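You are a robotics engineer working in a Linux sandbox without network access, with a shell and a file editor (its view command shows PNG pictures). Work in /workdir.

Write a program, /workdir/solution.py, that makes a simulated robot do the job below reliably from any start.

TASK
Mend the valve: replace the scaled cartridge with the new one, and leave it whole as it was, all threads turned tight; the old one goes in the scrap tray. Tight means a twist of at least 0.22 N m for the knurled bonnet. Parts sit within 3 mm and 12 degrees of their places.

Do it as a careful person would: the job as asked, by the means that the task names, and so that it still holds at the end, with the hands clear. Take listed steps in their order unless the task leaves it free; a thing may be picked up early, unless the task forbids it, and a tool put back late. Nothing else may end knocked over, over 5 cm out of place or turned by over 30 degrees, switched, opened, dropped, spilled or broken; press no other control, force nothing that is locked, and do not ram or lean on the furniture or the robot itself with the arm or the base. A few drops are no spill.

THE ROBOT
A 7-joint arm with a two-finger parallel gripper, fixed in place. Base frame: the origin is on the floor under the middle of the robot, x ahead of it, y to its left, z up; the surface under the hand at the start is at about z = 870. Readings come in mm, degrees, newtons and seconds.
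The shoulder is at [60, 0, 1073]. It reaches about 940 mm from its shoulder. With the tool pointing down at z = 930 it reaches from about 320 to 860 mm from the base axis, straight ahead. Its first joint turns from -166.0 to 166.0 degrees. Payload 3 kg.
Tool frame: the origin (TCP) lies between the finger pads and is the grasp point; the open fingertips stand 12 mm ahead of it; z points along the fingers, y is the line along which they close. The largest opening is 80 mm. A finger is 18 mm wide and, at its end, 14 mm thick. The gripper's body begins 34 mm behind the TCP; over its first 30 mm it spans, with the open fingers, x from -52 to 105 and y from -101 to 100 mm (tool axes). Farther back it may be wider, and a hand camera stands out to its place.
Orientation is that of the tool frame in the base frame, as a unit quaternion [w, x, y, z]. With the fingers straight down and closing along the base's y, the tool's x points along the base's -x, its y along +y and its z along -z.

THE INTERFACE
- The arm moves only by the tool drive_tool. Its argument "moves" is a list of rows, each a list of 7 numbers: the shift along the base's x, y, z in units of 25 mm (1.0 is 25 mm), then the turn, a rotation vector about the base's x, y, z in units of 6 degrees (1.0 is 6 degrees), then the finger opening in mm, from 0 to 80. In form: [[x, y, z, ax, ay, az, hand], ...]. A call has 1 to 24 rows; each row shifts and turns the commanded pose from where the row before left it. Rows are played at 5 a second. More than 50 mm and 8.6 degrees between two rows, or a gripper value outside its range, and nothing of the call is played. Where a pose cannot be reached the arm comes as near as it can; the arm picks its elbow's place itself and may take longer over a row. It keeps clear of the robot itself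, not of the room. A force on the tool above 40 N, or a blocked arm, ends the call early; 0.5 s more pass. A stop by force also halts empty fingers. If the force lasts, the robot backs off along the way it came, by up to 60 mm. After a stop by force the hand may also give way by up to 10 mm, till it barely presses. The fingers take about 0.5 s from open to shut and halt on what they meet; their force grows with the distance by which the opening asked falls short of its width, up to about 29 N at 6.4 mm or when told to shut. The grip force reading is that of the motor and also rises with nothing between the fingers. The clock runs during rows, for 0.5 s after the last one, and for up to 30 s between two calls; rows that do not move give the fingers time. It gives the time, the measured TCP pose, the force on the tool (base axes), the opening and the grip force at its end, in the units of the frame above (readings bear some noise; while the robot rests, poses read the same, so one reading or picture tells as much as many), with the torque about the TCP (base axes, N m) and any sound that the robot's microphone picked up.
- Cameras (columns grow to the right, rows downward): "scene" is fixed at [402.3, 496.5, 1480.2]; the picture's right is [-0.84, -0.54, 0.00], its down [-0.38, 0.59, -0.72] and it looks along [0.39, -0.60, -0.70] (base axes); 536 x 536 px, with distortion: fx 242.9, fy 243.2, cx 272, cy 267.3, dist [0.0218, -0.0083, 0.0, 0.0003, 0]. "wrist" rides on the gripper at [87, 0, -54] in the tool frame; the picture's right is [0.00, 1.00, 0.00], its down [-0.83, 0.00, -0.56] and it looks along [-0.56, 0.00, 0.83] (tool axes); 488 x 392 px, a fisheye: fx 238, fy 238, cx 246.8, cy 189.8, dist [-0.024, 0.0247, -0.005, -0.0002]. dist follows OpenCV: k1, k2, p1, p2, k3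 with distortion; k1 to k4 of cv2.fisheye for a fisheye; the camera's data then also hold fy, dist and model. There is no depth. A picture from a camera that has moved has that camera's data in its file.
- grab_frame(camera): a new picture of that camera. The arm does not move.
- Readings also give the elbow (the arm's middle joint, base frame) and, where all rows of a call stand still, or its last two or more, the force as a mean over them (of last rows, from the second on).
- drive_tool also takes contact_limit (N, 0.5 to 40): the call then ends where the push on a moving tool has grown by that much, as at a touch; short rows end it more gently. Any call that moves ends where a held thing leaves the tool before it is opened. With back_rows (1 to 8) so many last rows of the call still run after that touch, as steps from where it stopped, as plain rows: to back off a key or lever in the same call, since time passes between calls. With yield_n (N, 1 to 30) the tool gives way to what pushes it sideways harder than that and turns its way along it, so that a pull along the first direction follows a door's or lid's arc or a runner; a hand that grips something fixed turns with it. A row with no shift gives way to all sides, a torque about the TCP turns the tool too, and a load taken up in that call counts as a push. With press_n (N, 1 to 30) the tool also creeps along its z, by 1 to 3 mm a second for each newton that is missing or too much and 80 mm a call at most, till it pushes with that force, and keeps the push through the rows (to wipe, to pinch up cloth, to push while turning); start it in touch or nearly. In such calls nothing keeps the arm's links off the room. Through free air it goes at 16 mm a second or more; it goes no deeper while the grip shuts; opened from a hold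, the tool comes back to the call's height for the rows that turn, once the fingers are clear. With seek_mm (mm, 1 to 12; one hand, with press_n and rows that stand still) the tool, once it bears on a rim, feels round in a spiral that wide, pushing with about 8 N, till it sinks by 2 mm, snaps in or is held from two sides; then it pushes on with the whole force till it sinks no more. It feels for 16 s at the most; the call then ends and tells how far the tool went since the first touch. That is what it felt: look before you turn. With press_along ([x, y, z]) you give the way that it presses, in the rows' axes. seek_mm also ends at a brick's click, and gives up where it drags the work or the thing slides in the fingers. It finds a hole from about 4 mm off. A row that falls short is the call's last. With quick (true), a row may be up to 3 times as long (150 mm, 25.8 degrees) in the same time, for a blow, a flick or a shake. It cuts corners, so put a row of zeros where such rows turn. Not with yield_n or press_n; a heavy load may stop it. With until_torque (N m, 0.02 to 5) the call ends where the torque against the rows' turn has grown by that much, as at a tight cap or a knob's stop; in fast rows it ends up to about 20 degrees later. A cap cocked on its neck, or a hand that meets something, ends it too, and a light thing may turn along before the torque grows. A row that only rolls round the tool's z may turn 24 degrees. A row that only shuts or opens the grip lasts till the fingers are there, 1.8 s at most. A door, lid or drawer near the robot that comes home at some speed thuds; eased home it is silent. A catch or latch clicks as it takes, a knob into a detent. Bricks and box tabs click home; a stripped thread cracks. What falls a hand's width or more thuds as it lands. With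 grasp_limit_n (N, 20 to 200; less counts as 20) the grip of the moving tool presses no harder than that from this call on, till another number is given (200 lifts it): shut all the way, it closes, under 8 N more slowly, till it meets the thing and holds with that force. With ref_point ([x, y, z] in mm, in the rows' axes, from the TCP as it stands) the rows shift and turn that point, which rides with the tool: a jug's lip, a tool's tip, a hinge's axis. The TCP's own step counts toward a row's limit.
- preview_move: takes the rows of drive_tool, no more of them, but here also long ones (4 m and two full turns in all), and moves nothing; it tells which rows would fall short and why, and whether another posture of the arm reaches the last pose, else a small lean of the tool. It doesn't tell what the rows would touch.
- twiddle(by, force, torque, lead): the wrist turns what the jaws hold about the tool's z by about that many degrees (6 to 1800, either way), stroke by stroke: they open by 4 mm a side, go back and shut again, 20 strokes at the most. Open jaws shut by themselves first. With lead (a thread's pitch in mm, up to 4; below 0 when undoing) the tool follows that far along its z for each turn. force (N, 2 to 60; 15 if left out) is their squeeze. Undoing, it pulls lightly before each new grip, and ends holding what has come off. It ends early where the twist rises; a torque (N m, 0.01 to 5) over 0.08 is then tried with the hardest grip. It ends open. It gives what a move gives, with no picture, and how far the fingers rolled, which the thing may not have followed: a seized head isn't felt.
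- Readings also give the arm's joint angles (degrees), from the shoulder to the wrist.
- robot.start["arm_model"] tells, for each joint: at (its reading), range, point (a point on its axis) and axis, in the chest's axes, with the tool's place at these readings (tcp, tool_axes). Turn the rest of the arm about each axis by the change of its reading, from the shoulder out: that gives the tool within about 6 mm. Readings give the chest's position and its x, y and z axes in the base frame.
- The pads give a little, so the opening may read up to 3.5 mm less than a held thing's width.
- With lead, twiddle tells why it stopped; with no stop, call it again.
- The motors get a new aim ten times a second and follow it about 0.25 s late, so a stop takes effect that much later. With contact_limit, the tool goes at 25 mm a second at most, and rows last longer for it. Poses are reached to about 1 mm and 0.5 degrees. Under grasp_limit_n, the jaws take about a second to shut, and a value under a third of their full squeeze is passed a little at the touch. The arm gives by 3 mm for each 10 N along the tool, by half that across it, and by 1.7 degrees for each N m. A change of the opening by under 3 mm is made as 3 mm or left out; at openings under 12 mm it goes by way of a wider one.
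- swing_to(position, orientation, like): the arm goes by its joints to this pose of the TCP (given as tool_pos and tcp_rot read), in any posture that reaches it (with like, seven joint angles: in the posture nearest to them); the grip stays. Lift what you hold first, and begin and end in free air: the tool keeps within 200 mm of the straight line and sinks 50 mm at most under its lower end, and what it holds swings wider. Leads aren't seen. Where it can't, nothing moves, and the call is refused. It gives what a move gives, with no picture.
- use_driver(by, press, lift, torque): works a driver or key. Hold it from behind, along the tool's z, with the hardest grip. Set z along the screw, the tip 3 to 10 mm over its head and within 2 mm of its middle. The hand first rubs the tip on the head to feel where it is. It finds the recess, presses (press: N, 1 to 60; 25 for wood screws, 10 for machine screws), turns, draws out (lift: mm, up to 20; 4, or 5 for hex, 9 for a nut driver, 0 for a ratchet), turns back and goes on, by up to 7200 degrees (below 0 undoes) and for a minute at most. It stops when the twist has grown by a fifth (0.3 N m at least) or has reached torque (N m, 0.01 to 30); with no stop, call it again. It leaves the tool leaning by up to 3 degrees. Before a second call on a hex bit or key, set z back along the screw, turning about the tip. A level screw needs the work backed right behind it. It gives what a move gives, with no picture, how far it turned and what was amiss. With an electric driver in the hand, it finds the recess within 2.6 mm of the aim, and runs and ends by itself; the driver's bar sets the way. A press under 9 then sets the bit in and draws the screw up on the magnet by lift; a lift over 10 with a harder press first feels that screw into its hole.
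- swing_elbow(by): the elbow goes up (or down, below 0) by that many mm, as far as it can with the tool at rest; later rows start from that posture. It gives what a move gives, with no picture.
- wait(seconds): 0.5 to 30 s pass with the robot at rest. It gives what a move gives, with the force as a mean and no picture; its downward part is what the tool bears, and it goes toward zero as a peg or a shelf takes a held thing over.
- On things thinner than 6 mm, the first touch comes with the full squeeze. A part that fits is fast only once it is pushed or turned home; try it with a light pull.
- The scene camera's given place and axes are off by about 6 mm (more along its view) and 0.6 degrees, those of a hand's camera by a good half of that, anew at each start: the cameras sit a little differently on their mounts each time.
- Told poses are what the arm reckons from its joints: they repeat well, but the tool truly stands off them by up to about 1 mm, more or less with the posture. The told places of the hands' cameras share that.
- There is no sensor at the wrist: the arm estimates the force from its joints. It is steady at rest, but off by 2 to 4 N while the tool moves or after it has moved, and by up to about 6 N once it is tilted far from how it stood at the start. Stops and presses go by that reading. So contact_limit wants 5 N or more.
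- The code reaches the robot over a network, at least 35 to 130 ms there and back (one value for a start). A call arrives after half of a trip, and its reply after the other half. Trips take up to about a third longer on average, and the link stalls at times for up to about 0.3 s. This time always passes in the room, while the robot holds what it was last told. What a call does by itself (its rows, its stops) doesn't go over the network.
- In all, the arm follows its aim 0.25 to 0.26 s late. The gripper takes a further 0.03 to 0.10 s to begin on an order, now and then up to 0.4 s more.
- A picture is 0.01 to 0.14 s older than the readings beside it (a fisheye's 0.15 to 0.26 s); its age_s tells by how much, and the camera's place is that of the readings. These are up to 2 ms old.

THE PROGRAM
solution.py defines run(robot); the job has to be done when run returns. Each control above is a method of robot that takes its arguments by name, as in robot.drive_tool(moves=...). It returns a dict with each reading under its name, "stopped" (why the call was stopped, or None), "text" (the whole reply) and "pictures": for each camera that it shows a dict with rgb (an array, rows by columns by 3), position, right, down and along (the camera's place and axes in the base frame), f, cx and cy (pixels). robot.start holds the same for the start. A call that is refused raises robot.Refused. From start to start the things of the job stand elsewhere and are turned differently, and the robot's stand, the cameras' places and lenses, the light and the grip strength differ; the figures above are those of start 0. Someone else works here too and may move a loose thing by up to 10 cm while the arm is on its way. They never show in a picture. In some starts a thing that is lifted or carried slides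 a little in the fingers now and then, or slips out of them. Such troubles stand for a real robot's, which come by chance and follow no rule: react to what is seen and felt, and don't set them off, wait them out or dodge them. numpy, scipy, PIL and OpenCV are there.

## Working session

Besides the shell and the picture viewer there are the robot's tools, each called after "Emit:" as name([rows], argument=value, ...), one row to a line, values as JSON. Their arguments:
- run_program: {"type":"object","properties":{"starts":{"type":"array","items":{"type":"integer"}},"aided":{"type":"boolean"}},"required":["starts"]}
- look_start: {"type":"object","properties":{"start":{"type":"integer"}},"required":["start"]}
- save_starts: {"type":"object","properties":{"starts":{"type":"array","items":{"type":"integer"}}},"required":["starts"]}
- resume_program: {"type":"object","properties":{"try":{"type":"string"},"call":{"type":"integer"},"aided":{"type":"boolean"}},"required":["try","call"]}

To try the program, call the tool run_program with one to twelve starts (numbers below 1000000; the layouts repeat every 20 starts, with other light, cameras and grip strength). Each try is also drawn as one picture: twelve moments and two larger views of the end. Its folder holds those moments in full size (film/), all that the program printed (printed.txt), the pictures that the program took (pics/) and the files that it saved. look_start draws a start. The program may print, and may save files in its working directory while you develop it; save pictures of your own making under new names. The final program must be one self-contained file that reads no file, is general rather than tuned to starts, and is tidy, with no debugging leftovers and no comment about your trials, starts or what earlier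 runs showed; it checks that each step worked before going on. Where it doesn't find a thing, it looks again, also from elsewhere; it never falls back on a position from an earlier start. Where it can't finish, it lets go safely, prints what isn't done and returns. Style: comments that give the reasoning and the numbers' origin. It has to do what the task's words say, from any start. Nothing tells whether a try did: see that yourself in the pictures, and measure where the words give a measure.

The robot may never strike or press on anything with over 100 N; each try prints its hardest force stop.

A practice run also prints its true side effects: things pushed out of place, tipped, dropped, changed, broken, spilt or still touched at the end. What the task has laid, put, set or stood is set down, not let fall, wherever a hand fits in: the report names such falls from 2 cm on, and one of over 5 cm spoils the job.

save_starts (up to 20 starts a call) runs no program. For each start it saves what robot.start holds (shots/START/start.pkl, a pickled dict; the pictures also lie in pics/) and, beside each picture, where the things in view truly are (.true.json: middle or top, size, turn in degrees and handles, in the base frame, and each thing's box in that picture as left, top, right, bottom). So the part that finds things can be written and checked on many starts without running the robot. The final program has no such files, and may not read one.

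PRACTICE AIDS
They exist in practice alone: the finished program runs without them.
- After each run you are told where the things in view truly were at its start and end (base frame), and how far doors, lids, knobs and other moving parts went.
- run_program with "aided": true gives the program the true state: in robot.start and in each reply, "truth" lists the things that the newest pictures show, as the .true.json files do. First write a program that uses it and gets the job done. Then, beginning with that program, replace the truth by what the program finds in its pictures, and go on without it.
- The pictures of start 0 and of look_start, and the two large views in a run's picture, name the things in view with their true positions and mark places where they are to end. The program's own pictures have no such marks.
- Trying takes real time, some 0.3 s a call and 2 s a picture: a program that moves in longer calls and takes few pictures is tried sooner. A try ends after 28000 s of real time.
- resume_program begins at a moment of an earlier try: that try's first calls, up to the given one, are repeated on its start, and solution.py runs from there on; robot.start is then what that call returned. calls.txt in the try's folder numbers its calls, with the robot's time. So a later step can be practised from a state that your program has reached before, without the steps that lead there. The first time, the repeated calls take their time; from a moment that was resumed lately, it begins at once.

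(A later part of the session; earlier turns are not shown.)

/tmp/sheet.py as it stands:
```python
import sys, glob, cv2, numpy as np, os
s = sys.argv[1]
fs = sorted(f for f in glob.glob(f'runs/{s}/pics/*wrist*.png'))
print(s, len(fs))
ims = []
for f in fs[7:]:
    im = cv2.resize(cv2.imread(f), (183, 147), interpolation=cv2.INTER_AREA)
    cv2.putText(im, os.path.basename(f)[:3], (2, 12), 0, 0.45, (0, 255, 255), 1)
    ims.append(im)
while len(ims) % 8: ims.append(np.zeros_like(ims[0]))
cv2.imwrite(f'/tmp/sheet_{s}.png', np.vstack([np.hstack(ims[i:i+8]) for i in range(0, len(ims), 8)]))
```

Emit:
run_program(starts=[310,311,312,313,314,315,316,317,318,319])

```text
start 310: the program ran to its end; ended at 403 s after 299 calls; force stops 0; side effects: none; picture: runs/066_start310/film.png
truly, at the start (base frame, mm): new cartridge middle [509.0, 347.0, 900.0], turned -10.0 degrees; knurled bonnet middle [605.0, 225.0, 973.0], turned -90.0 degrees; scaled cartridge middle [604.0, 225.0, 972.0], turned -90.0 degrees; tray top [530.0, 459.0, 874.0], turned -78.0 degrees; scrap tray middle [530.0, 459.0, 881.0], turned -78.0 degrees
truly, at the end (base frame, mm): new cartridge middle [604.0, 225.0, 972.0], turned -90.0 degrees; knurled bonnet middle [605.0, 225.0, 973.0], turned -80.0 degrees; scaled cartridge middle [527.0, 459.0, 904.0], turned -90.0 degrees; tray top [530.0, 459.0, 874.0], turned -78.0 degrees; shower valve middle [605.0, 225.0, 920.0], turned -90.0 degrees; canvas drop cloth middle [717.0, 445.0, 891.0], its own corners [[694.0, 453.0, 872.0], [772.0, 321.0, 871.0], [711.0, 395.0, 928.0], [612.0, 581.0, 872.0]], 17% lying open; scrap tray middle [530.0, 459.0, 881.0], turned -78.0 degrees; stone sample middle [520.0, 70.0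, 878.0], turned -96.0 degrees; flood light head middle [758.0, -94.0, 1023.0], turned to 0.0 degrees (shut 0.0, open 60.0)
truly, parts that move: flood light head turns from 0 (shut) to 60 (open) degrees: 0 at the start, 0 to 0 on the way, 0 at the end; island cabinet drawer slides from 0 (shut) to 400 (open) mm: 0 at the start, 0 to 0 on the way, 0 at the end; drawer cabinet drawer slides from 0 (shut) to 400 (open) mm: 0 at the start, 0 to 0 on the way, 0 at the end
Trouble: the part slipped out of the fingers.
The bonnet is tight, at 0.41 N m.
The valve is mended.

start 311: the program ran to its end; ended at 354 s after 266 calls; force stops 0; side effects: none; picture: runs/066_start311/film.png
truly, at the start (base frame, mm): new cartridge middle [418.0, 328.0, 900.0], turned 47.0 degrees; knurled bonnet middle [505.0, 225.0, 973.0], turned -90.0 degrees; scaled cartridge middle [504.0, 225.0, 972.0], turned -90.0 degrees; tray top [421.0, 474.0, 874.0], turned -87.0 degrees; flood light head middle [658.0, -95.0, 1023.0], turned to 0.0 degrees (shut 0.0, open 60.0); stone sample middle [420.0, 69.0, 878.0], turned -96.0 degrees; shower valve middle [505.0, 225.0, 920.0], turned -90.0 degrees; stone sample middle [421.0, -62.0, 878.0], turned -90.0 degrees
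truly, at the end (base frame, mm): new cartridge middle [504.0, 227.0, 972.0], turned -90.0 degrees; knurled bonnet middle [506.0, 227.0, 973.0], turned -90.0 degrees; scaled cartridge middle [421.0, 474.0, 904.0], turned -90.0 degrees; tray top [421.0, 474.0, 874.0], turned -87.0 degrees; shower valve middle [506.0, 227.0, 920.0], turned -90.0 degrees; canvas drop cloth middle [617.0, 445.0, 891.0], its own corners [[595.0, 453.0, 872.0], [673.0, 321.0, 871.0], [611.0, 394.0, 928.0], [512.0, 581.0, 872.0]], 17% lying open; stone sample middle [420.0, 69.0, 878.0], turned -96.0 degrees; scrap tray middle [421.0, 474.0, 881.0], turned -87.0 degrees; shower valve leaflet middle [812.0, 443.0, 1003.0], turned -89.0 degrees; flood light head middle [658.0, -95.0, 1023.0], turned to 0.0 degrees (shut 0.0, open 60.0)
truly, parts that move: flood light head turns from 0 (shut) to 60 (open) degrees: 0 at the start, 0 to 0 on the way, 0 at the end; island cabinet drawer slides from 0 (shut) to 400 (open) mm: 0 at the start, 0 to 0 on the way, 0 at the end; drawer cabinet drawer slides from 0 (shut) to 400 (open) mm: 0 at the start, 0 to 0 on the way, 0 at the end
The bonnet is tight, at 0.72 N m.
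The valve is mended.

start 312: the program ran to its end; ended at 346 s after 268 calls; force stops 0; side effects: none; picture: runs/066_start312/film.png
truly, at the start (base frame, mm): new cartridge middle [450.0, 257.0, 900.0], turned -66.0 degrees; knurled bonnet middle [605.0, 125.0, 973.0], turned -90.0 degrees; scaled cartridge middle [604.0, 125.0, 972.0], turned -90.0 degrees; tray top [558.0, 311.0, 874.0], turned -93.0 degrees; shower valve middle [605.0, 125.0, 920.0], turned -90.0 degrees; stone sample middle [520.0, -31.0, 878.0], turned -96.0 degrees; scrap tray middle [558.0, 311.0, 881.0], turned -93.0 degrees; stone sample middle [521.0, -162.0, 878.0], turned -90.0 degrees
truly, at the end (base frame, mm): new cartridge middle [603.0, 126.0, 972.0], turned -90.0 degrees; knurled bonnet middle [604.0, 126.0, 973.0], turned -91.0 degrees; scaled cartridge middle [557.0, 311.0, 904.0], turned -105.0 degrees; tray top [558.0, 311.0, 874.0], turned -93.0 degrees; shower valve middle [604.0, 126.0, 920.0], turned -90.0 degrees; scrap tray middle [558.0, 311.0, 881.0], turned -93.0 degrees; canvas drop cloth middle [717.0, 345.0, 891.0], its own corners [[695.0, 353.0, 872.0], [773.0, 221.0, 871.0], [711.0, 294.0, 928.0], [612.0, 481.0, 872.0]], 17% lying open; stone sample middle [520.0, -31.0, 878.0], turned -96.0 degrees; flood light head middle [758.0, -195.0, 1023.0], turned to 0.0 degrees (shut 0.0, open 60.0)
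truly, parts that move: flood light head turns from 0 (shut) to 60 (open) degrees: 0 at the start, 0 to 0 on the way, 0 at the end; island cabinet drawer slides from 0 (shut) to 400 (open) mm: 0 at the start, 0 to 0 on the way, 0 at the end; drawer cabinet drawer slides from 0 (shut) to 400 (open) mm: 0 at the start, 0 to 0 on the way, 0 at the end; flood light switch turns from 0 (shut) to 50 (open) degrees: -0 at the start, -0 to -0 on the way, -0 at the end
The bonnet is tight, at 0.45 N m.
The valve is mended.

start 313: the program ran to its end; ended at 418 s after 285 calls; force stops 0; side effects: none; picture: runs/066_start313/film.png
truly, at the start (base frame, mm): new cartridge middle [519.0, 241.0, 900.0], turned -103.0 degrees; knurled bonnet middle [605.0, 125.0, 973.0], turned -90.0 degrees; scaled cartridge middle [604.0, 125.0, 972.0], turned -90.0 degrees; tray top [502.0, 380.0, 874.0], turned -89.0 degrees; scrap tray middle [502.0, 380.0, 881.0], turned -89.0 degrees; shower valve middle [605.0, 125.0, 920.0], turned -90.0 degrees
truly, at the end (base frame, mm): new cartridge middle [603.0, 125.0, 972.0], turned -90.0 degrees; knurled bonnet middle [605.0, 125.0, 973.0], turned -89.0 degrees; scaled cartridge middle [501.0, 379.0, 904.0], turned -90.0 degrees; tray top [502.0, 380.0, 874.0], turned -89.0 degrees; shower valve middle [605.0, 125.0, 920.0], turned -90.0 degrees; canvas drop cloth middle [717.0, 345.0, 891.0], its own corners [[695.0, 353.0, 872.0], [773.0, 221.0, 871.0], [711.0, 294.0, 928.0], [612.0, 481.0, 872.0]], 17% lying open; stone sample middle [520.0, -31.0, 878.0], turned -96.0 degrees; scrap tray middle [502.0, 380.0, 881.0], turned -89.0 degrees; flood light head middle [758.0, -195.0, 1023.0], turned to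 0.0 degrees (shut 0.0, open 60.0)
truly, parts that move: flood light head turns from 0 (shut) to 60 (open) degrees: 0 at the start, 0 to 0 on the way, 0 at the end; island cabinet drawer slides from 0 (shut) to 400 (open) mm: 0 at the start, 0 to 0 on the way, 0 at the end; drawer cabinet drawer slides from 0 (shut) to 400 (open) mm: 0 at the start, 0 to 0 on the way, 0 at the end; flood light switch turns from 0 (shut) to 50 (open) degrees: -0 at the start, -0 to -0 on the way, -0 at the end
The bonnet is tight, at 0.63 N m.
The valve is mended.

start 314: the program ran to its end; ended at 360 s after 265 calls; force stops 0; side effects: none; picture: runs/066_start314/film.png
truly, at the start (base frame, mm): new cartridge middle [455.0, 262.0, 900.0], turned -157.0 degrees; knurled bonnet middle [555.0, 175.0, 973.0], turned -90.0 degrees; scaled cartridge middle [554.0, 175.0, 972.0], turned -90.0 degrees; tray top [465.0, 422.0, 874.0], turned -99.0 degrees; scrap tray middle [465.0, 422.0, 881.0], turned -99.0 degrees
truly, at the end (base frame, mm): new cartridge middle [553.0, 176.0, 972.0], turned -90.0 degrees; knurled bonnet middle [555.0, 176.0, 973.0], turned -87.0 degrees; scaled cartridge middle [463.0, 422.0, 904.0], turned -90.0 degrees; tray top [465.0, 422.0, 874.0], turned -99.0 degrees; shower valve middle [555.0, 176.0, 920.0], turned -90.0 degrees; canvas drop cloth middle [667.0, 395.0, 891.0], its own corners [[644.0, 403.0, 872.0], [722.0, 271.0, 871.0], [661.0, 345.0, 928.0], [562.0, 531.0, 872.0]], 17% lying open; stone sample middle [470.0, 20.0, 878.0], turned -96.0 degrees; scrap tray middle [465.0, 422.0, 881.0], turned -99.0 degrees; flood light head middle [708.0, -144.0, 1023.0], turned to 0.0 degrees (shut 0.0, open 60.0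); shower valve leaflet middle [895.0, 351.0, 1003.0], turned -85.0 degrees
truly, parts that move: flood light head turns from 0 (shut) to 60 (open) degrees: 0 at the start, 0 to 0 on the way, 0 at the end; island cabinet drawer slides from 0 (shut) to 400 (open) mm: 0 at the start, 0 to 0 on the way, 0 at the end; drawer cabinet drawer slides from 0 (shut) to 400 (open) mm: 0 at the start, 0 to 0 on the way, 0 at the end
The bonnet is tight, at 0.66 N m.
The valve is mended.

start 315: the program ran to its end; ended at 384 s after 280 calls; force stops 0; side effects: none; picture: runs/066_start315/film.png
truly, at the start (base frame, mm): new cartridge middle [468.0, 419.0, 900.0], turned -94.0 degrees; knurled bonnet middle [605.0, 275.0, 973.0], turned -90.0 degrees; scaled cartridge middle [604.0, 275.0, 972.0], turned -90.0 degrees; tray top [580.0, 422.0, 874.0], turned -123.0 degrees; stone sample middle [520.0, 119.0, 878.0], turned -96.0 degrees; shower valve middle [605.0, 275.0, 920.0], turned -90.0 degrees
truly, at the end (base frame, mm): new cartridge middle [604.0, 276.0, 972.0], turned -90.0 degrees; knurled bonnet middle [605.0, 275.0, 973.0], turned -93.0 degrees; scaled cartridge middle [577.0, 423.0, 904.0], turned -105.0 degrees; tray top [580.0, 422.0, 874.0], turned -123.0 degrees; shower valve middle [605.0, 275.0, 920.0], turned -90.0 degrees; scrap tray middle [580.0, 422.0, 881.0], turned -123.0 degrees; canvas drop cloth middle [717.0, 495.0, 891.0], its own corners [[695.0, 503.0, 872.0], [773.0, 371.0, 871.0], [711.0, 444.0, 928.0], [612.0, 631.0, 872.0]], 17% lying open; stone sample middle [520.0, 119.0, 878.0], turned -96.0 degrees; shower valve leaflet middle [939.0, 444.0, 1003.0], turned -86.0 degrees; flood light head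 middle [758.0, -45.0, 1023.0], turned to 0.0 degrees (shut 0.0, open 60.0)
truly, parts that move: flood light head turns from 0 (shut) to 60 (open) degrees: 0 at the start, 0 to 0 on the way, 0 at the end; island cabinet drawer slides from 0 (shut) to 400 (open) mm: 0 at the start, 0 to 0 on the way, 0 at the end; drawer cabinet drawer slides from 0 (shut) to 400 (open) mm: 0 at the start, 0 to 0 on the way, 0 at the end
The bonnet is tight, at 0.87 N m.
The valve is mended.

start 316: the program ran to its end; ended at 389 s after 264 calls; force stops 0; side effects: none; picture: runs/066_start316/film.png
truly, at the start (base frame, mm): new cartridge middle [403.0, 337.0, 900.0], turned -95.0 degrees; knurled bonnet middle [555.0, 175.0, 973.0], turned -90.0 degrees; scaled cartridge middle [554.0, 175.0, 972.0], turned -90.0 degrees; tray top [505.0, 371.0, 874.0], turned -89.0 degrees; stone sample middle [470.0, 20.0, 878.0], turned -96.0 degrees; flood light head middle [708.0, -144.0, 1023.0], turned to 0.0 degrees (shut 0.0, open 60.0); stone sample middle [471.0, -112.0, 878.0], turned -90.0 degrees; shower valve middle [555.0, 175.0, 920.0], turned -90.0 degrees
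truly, at the end (base frame, mm): new cartridge middle [554.0, 175.0, 972.0], turned -90.0 degrees; knurled bonnet middle [555.0, 176.0, 973.0], turned -93.0 degrees; scaled cartridge middle [503.0, 370.0, 904.0], turned -90.0 degrees; tray top [505.0, 371.0, 874.0], turned -89.0 degrees; shower valve middle [555.0, 176.0, 920.0], turned -90.0 degrees; scrap tray middle [505.0, 371.0, 881.0], turned -89.0 degrees; canvas drop cloth middle [667.0, 395.0, 891.0], its own corners [[644.0, 403.0, 872.0], [722.0, 271.0, 871.0], [661.0, 345.0, 928.0], [562.0, 531.0, 872.0]], 17% lying open; stone sample middle [470.0, 20.0, 878.0], turned -96.0 degrees; flood light head middle [708.0, -144.0, 1023.0], turned to 0.0 degrees (shut 0.0, open 60.0)
truly, parts that move: flood light head turns from 0 (shut) to 60 (open) degrees: 0 at the start, 0 to 0 on the way, 0 at the end; island cabinet drawer slides from 0 (shut) to 400 (open) mm: 0 at the start, 0 to 0 on the way, 0 at the end; drawer cabinet drawer slides from 0 (shut) to 400 (open) mm: 0 at the start, 0 to 0 on the way, 0 at the end
The bonnet is tight, at 0.45 N m.
The valve is mended.

start 317: the program ran to its end; ended at 378 s after 268 calls; force stops 0; side effects: none; picture: runs/066_start317/film.png
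truly, at the start (base frame, mm): new cartridge middle [455.0, 311.0, 900.0], turned -81.0 degrees; knurled bonnet middle [555.0, 225.0, 973.0], turned -90.0 degrees; scaled cartridge middle [554.0, 225.0, 972.0], turned -90.0 degrees; tray top [552.0, 361.0, 874.0], turned -88.0 degrees; shower valve middle [555.0, 225.0, 920.0], turned -90.0 degrees; scrap tray middle [552.0, 361.0, 881.0], turned -88.0 degrees; stone sample middle [470.0, 70.0, 878.0], turned -96.0 degrees; canvas drop cloth middle [667.0, 445.0, 891.0], its own corners [[644.0, 453.0, 872.0], [722.0, 321.0, 871.0], [661.0, 395.0, 928.0], [562.0, 581.0, 872.0]], 17% lying open; stone sample middle [471.0, -62.0, 878.0], turned -90.0 degrees
truly, at the end (base frame, mm): new cartridge middle [553.0, 227.0, 972.0], turned -90.0 degrees; knurled bonnet middle [555.0, 226.0, 973.0], turned -87.0 degrees; scaled cartridge middle [550.0, 361.0, 904.0], turned -120.0 degrees; tray top [552.0, 361.0, 874.0], turned -88.0 degrees; shower valve middle [555.0, 226.0, 920.0], turned -90.0 degrees; scrap tray middle [552.0, 361.0, 881.0], turned -88.0 degrees; canvas drop cloth middle [667.0, 445.0, 891.0], its own corners [[644.0, 453.0, 872.0], [722.0, 321.0, 871.0], [661.0, 395.0, 928.0], [562.0, 581.0, 872.0]], 17% lying open; stone sample middle [470.0, 70.0, 878.0], turned -96.0 degrees; shower valve leaflet middle [865.0, 378.0, 1003.0], turned -91.0 degrees; flood light head middle [708.0, -94.0, 1023.0], turned to 0.0 degrees (shut 0.0, open 60.0)
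truly, parts that move: flood light head turns from 0 (shut) to 60 (open) degrees: 0 at the start, 0 to 0 on the way, 0 at the end; island cabinet drawer slides from 0 (shut) to 400 (open) mm: 0 at the start, 0 to 0 on the way, 0 at the end; drawer cabinet drawer slides from 0 (shut) to 400 (open) mm: 0 at the start, 0 to 0 on the way, 0 at the end
The bonnet is tight, at 0.63 N m.
The valve is mended.

start 318: the program ran to its end; ended at 522 s after 349 calls; force stops 0; side effects: none; picture: runs/066_start318/film.png
truly, at the start (base frame, mm): new cartridge middle [654.0, 309.0, 900.0], turned -55.0 degrees; knurled bonnet middle [655.0, 125.0, 973.0], turned -90.0 degrees; tray top [558.0, 405.0, 874.0], turned -85.0 degrees; scrap tray middle [558.0, 405.0, 881.0], turned -85.0 degrees
truly, at the end (base frame, mm): new cartridge middle [653.0, 126.0, 972.0], turned -91.0 degrees; knurled bonnet middle [654.0, 125.0, 973.0], turned 113.0 degrees; scaled cartridge middle [556.0, 405.0, 904.0], turned -90.0 degrees; tray top [558.0, 405.0, 874.0], turned -85.0 degrees; shower valve middle [654.0, 125.0, 920.0], turned -91.0 degrees; canvas drop cloth middle [767.0, 345.0, 891.0], its own corners [[745.0, 353.0, 872.0], [823.0, 221.0, 871.0], [761.0, 294.0, 928.0], [662.0, 481.0, 872.0]], 17% lying open; stone sample middle [570.0, -31.0, 878.0], turned -96.0 degrees; scrap tray middle [558.0, 405.0, 881.0], turned -85.0 degrees; flood light head middle [808.0, -195.0, 1023.0], turned to 0.0 degrees (shut 0.0, open 60.0); shower valve leaflet middle [981.0, 324.0, 1003.0], turned -83.0 degrees
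truly, parts that move: flood light head turns from 0 (shut) to 60 (open) degrees: 0 at the start, 0 to 0 on the way, 0 at the end; island cabinet drawer slides from 0 (shut) to 400 (open) mm: 0 at the start, 0 to 0 on the way, 0 at the end; drawer cabinet drawer slides from 0 (shut) to 400 (open) mm: 0 at the start, 0 to 0 on the way, 0 at the end; flood light switch turns from 0 (shut) to 50 (open) degrees: -0 at the start, -0 to -0 on the way, -0 at the end
Trouble: the part slipped out of the fingers.
Trouble: the bonnet has moved.
The bonnet is tight, at 0.46 N m.
The valve is mended.

start 319: the program ran to its end; ended at 361 s after 265 calls; force stops 0; side effects: none; picture: runs/066_start319/film.png
truly, at the start (base frame, mm): new cartridge middle [567.0, 228.0, 900.0], turned -169.0 degrees; knurled bonnet middle [655.0, 125.0, 973.0], turned -90.0 degrees; scaled cartridge middle [654.0, 125.0, 972.0], turned -90.0 degrees; tray top [574.0, 391.0, 874.0], turned -79.0 degrees; stone sample middle [570.0, -30.0, 878.0], turned -96.0 degrees; shower valve middle [655.0, 125.0, 920.0], turned -90.0 degrees; stone sample middle [571.0, -162.0, 878.0], turned -90.0 degrees; flood light head middle [808.0, -194.0, 1023.0], turned to 0.0 degrees (shut 0.0, open 60.0)
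truly, at the end (base frame, mm): new cartridge middle [654.0, 124.0, 972.0], turned -90.0 degrees; knurled bonnet middle [656.0, 125.0, 973.0], turned -88.0 degrees; scaled cartridge middle [574.0, 391.0, 904.0], turned -105.0 degrees; tray top [575.0, 391.0, 874.0], turned -79.0 degrees; shower valve middle [656.0, 125.0, 920.0], turned -90.0 degrees; canvas drop cloth middle [767.0, 345.0, 891.0], its own corners [[744.0, 353.0, 872.0], [822.0, 221.0, 871.0], [761.0, 295.0, 928.0], [662.0, 481.0, 872.0]], 17% lying open; stone sample middle [570.0, -30.0, 878.0], turned -96.0 degrees; scrap tray middle [575.0, 391.0, 881.0], turned -79.0 degrees; flood light head middle [808.0, -194.0, 1023.0], turned to 0.0 degrees (shut 0.0, open 60.0); shower valve leaflet middle [985.0, 306.0, 1003.0], turned -91.0 degrees
truly, parts that move: flood light head turns from 0 (shut) to 60 (open) degrees: 0 at the start, 0 to 0 on the way, 0 at the end; island cabinet drawer slides from 0 (shut) to 400 (open) mm: 0 at the start, 0 to 0 on the way, 0 at the end; drawer cabinet drawer slides from 0 (shut) to 400 (open) mm: 0 at the start, 0 to 0 on the way, 0 at the end
The bonnet is tight, at 0.54 N m.
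The valve is mended.
```

View /workdir/runs/066_start318/film.png

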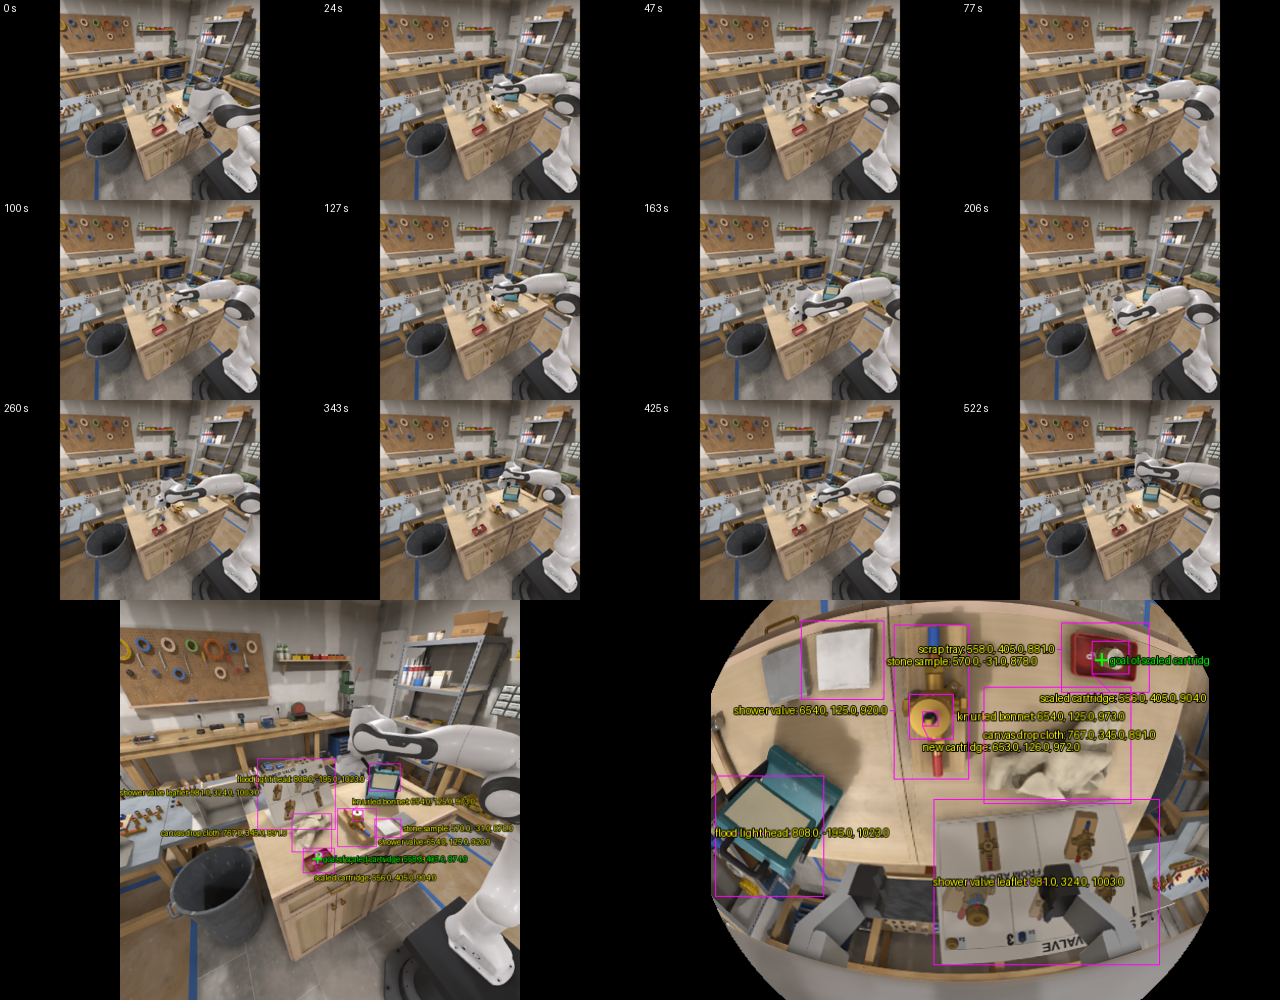

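```bash
cd /workdir; md5sum solution.py final_v7.py runs/066_start318/solution.py runs/065_start300/solution.py; grep -nE "^import|^from" solution.py; grep -cE "DROPS|LOG\(" solution.py; grep -ihE "crack|thud" runs/06[56]_*/calls.txt | head; python3 /tmp/sheet.py 066_start318; python3 /tmp/sheet.py 066_start310
```

```text
fef0f71697e6a37ff7149b357319b386  solution.py
fef0f71697e6a37ff7149b357319b386  final_v7.py
fef0f71697e6a37ff7149b357319b386  runs/066_start318/solution.py
fef0f71697e6a37ff7149b357319b386  runs/065_start300/solution.py
12:from collections import namedtuple
13:from contextlib import suppress
14:from itertools import islice
16:import cv2
17:import numpy as np
18:from scipy import ndimage
19:from scipy.optimize import least_squares
20:from scipy.spatial.transform import Rotation
0
066_start318 57
066_start310 40
```

View /tmp/sheet_066_start318.png

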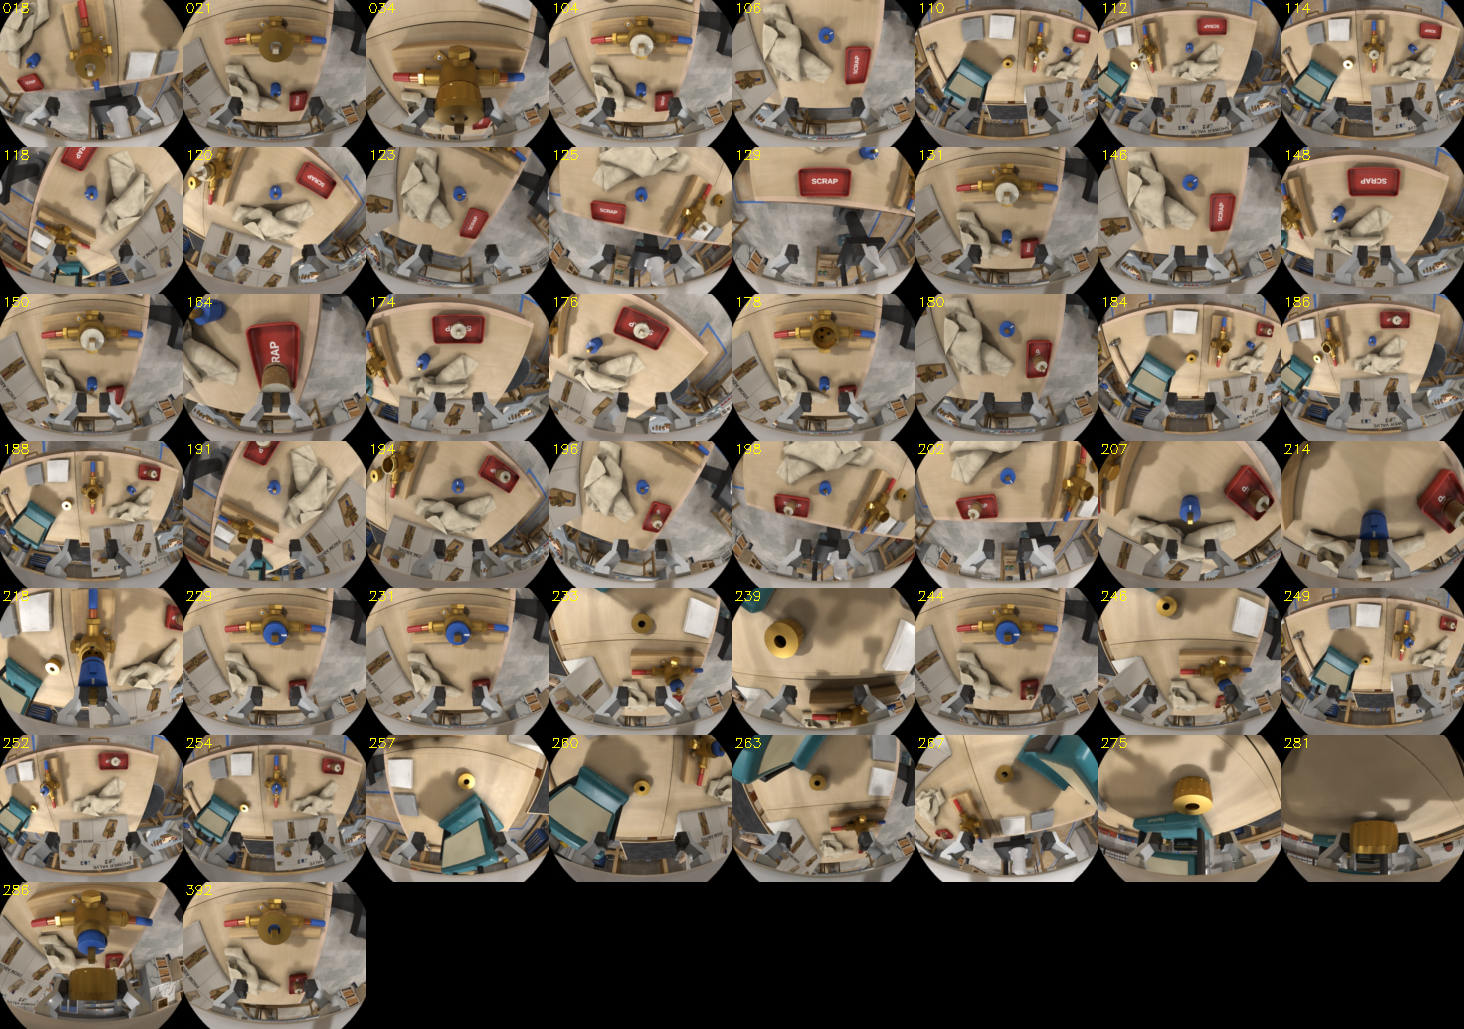

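View /tmp/sheet_066_start310.png

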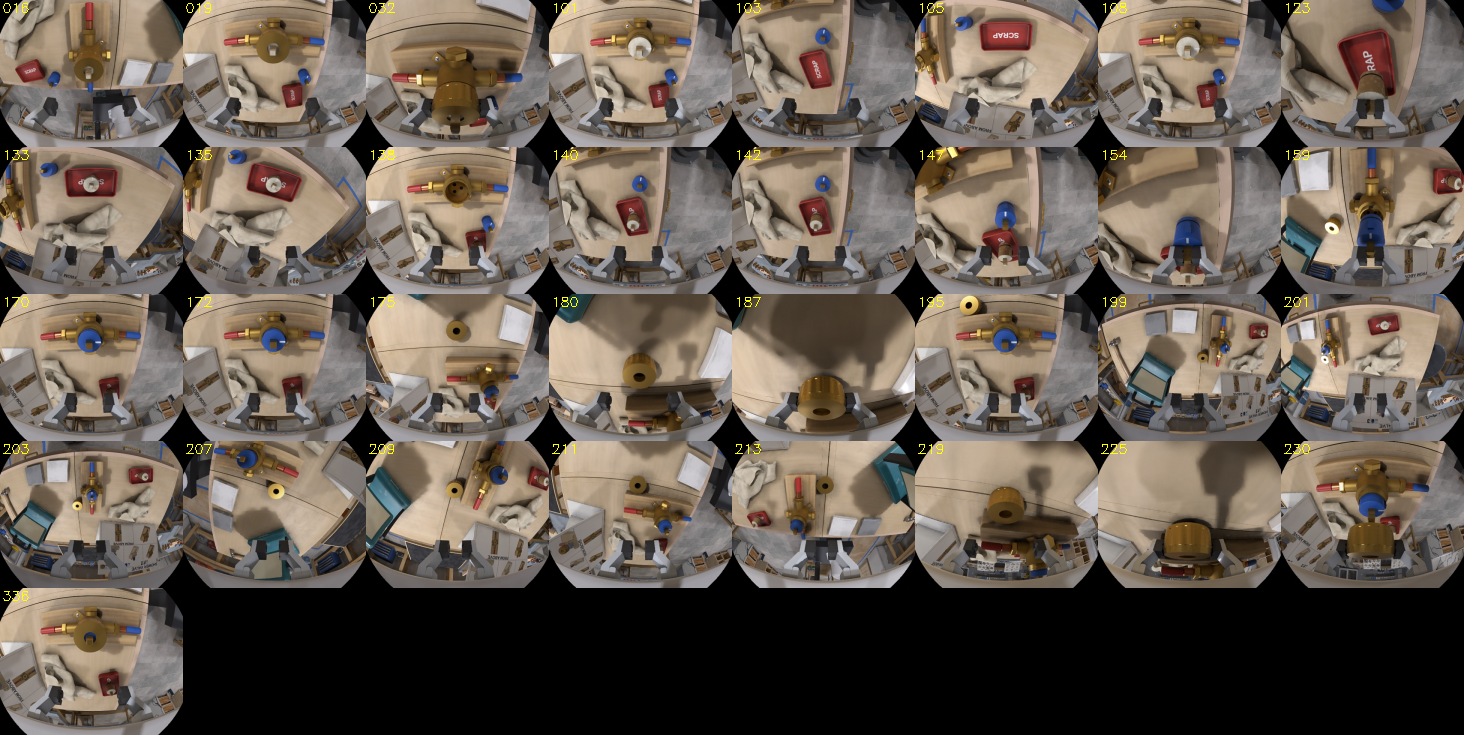

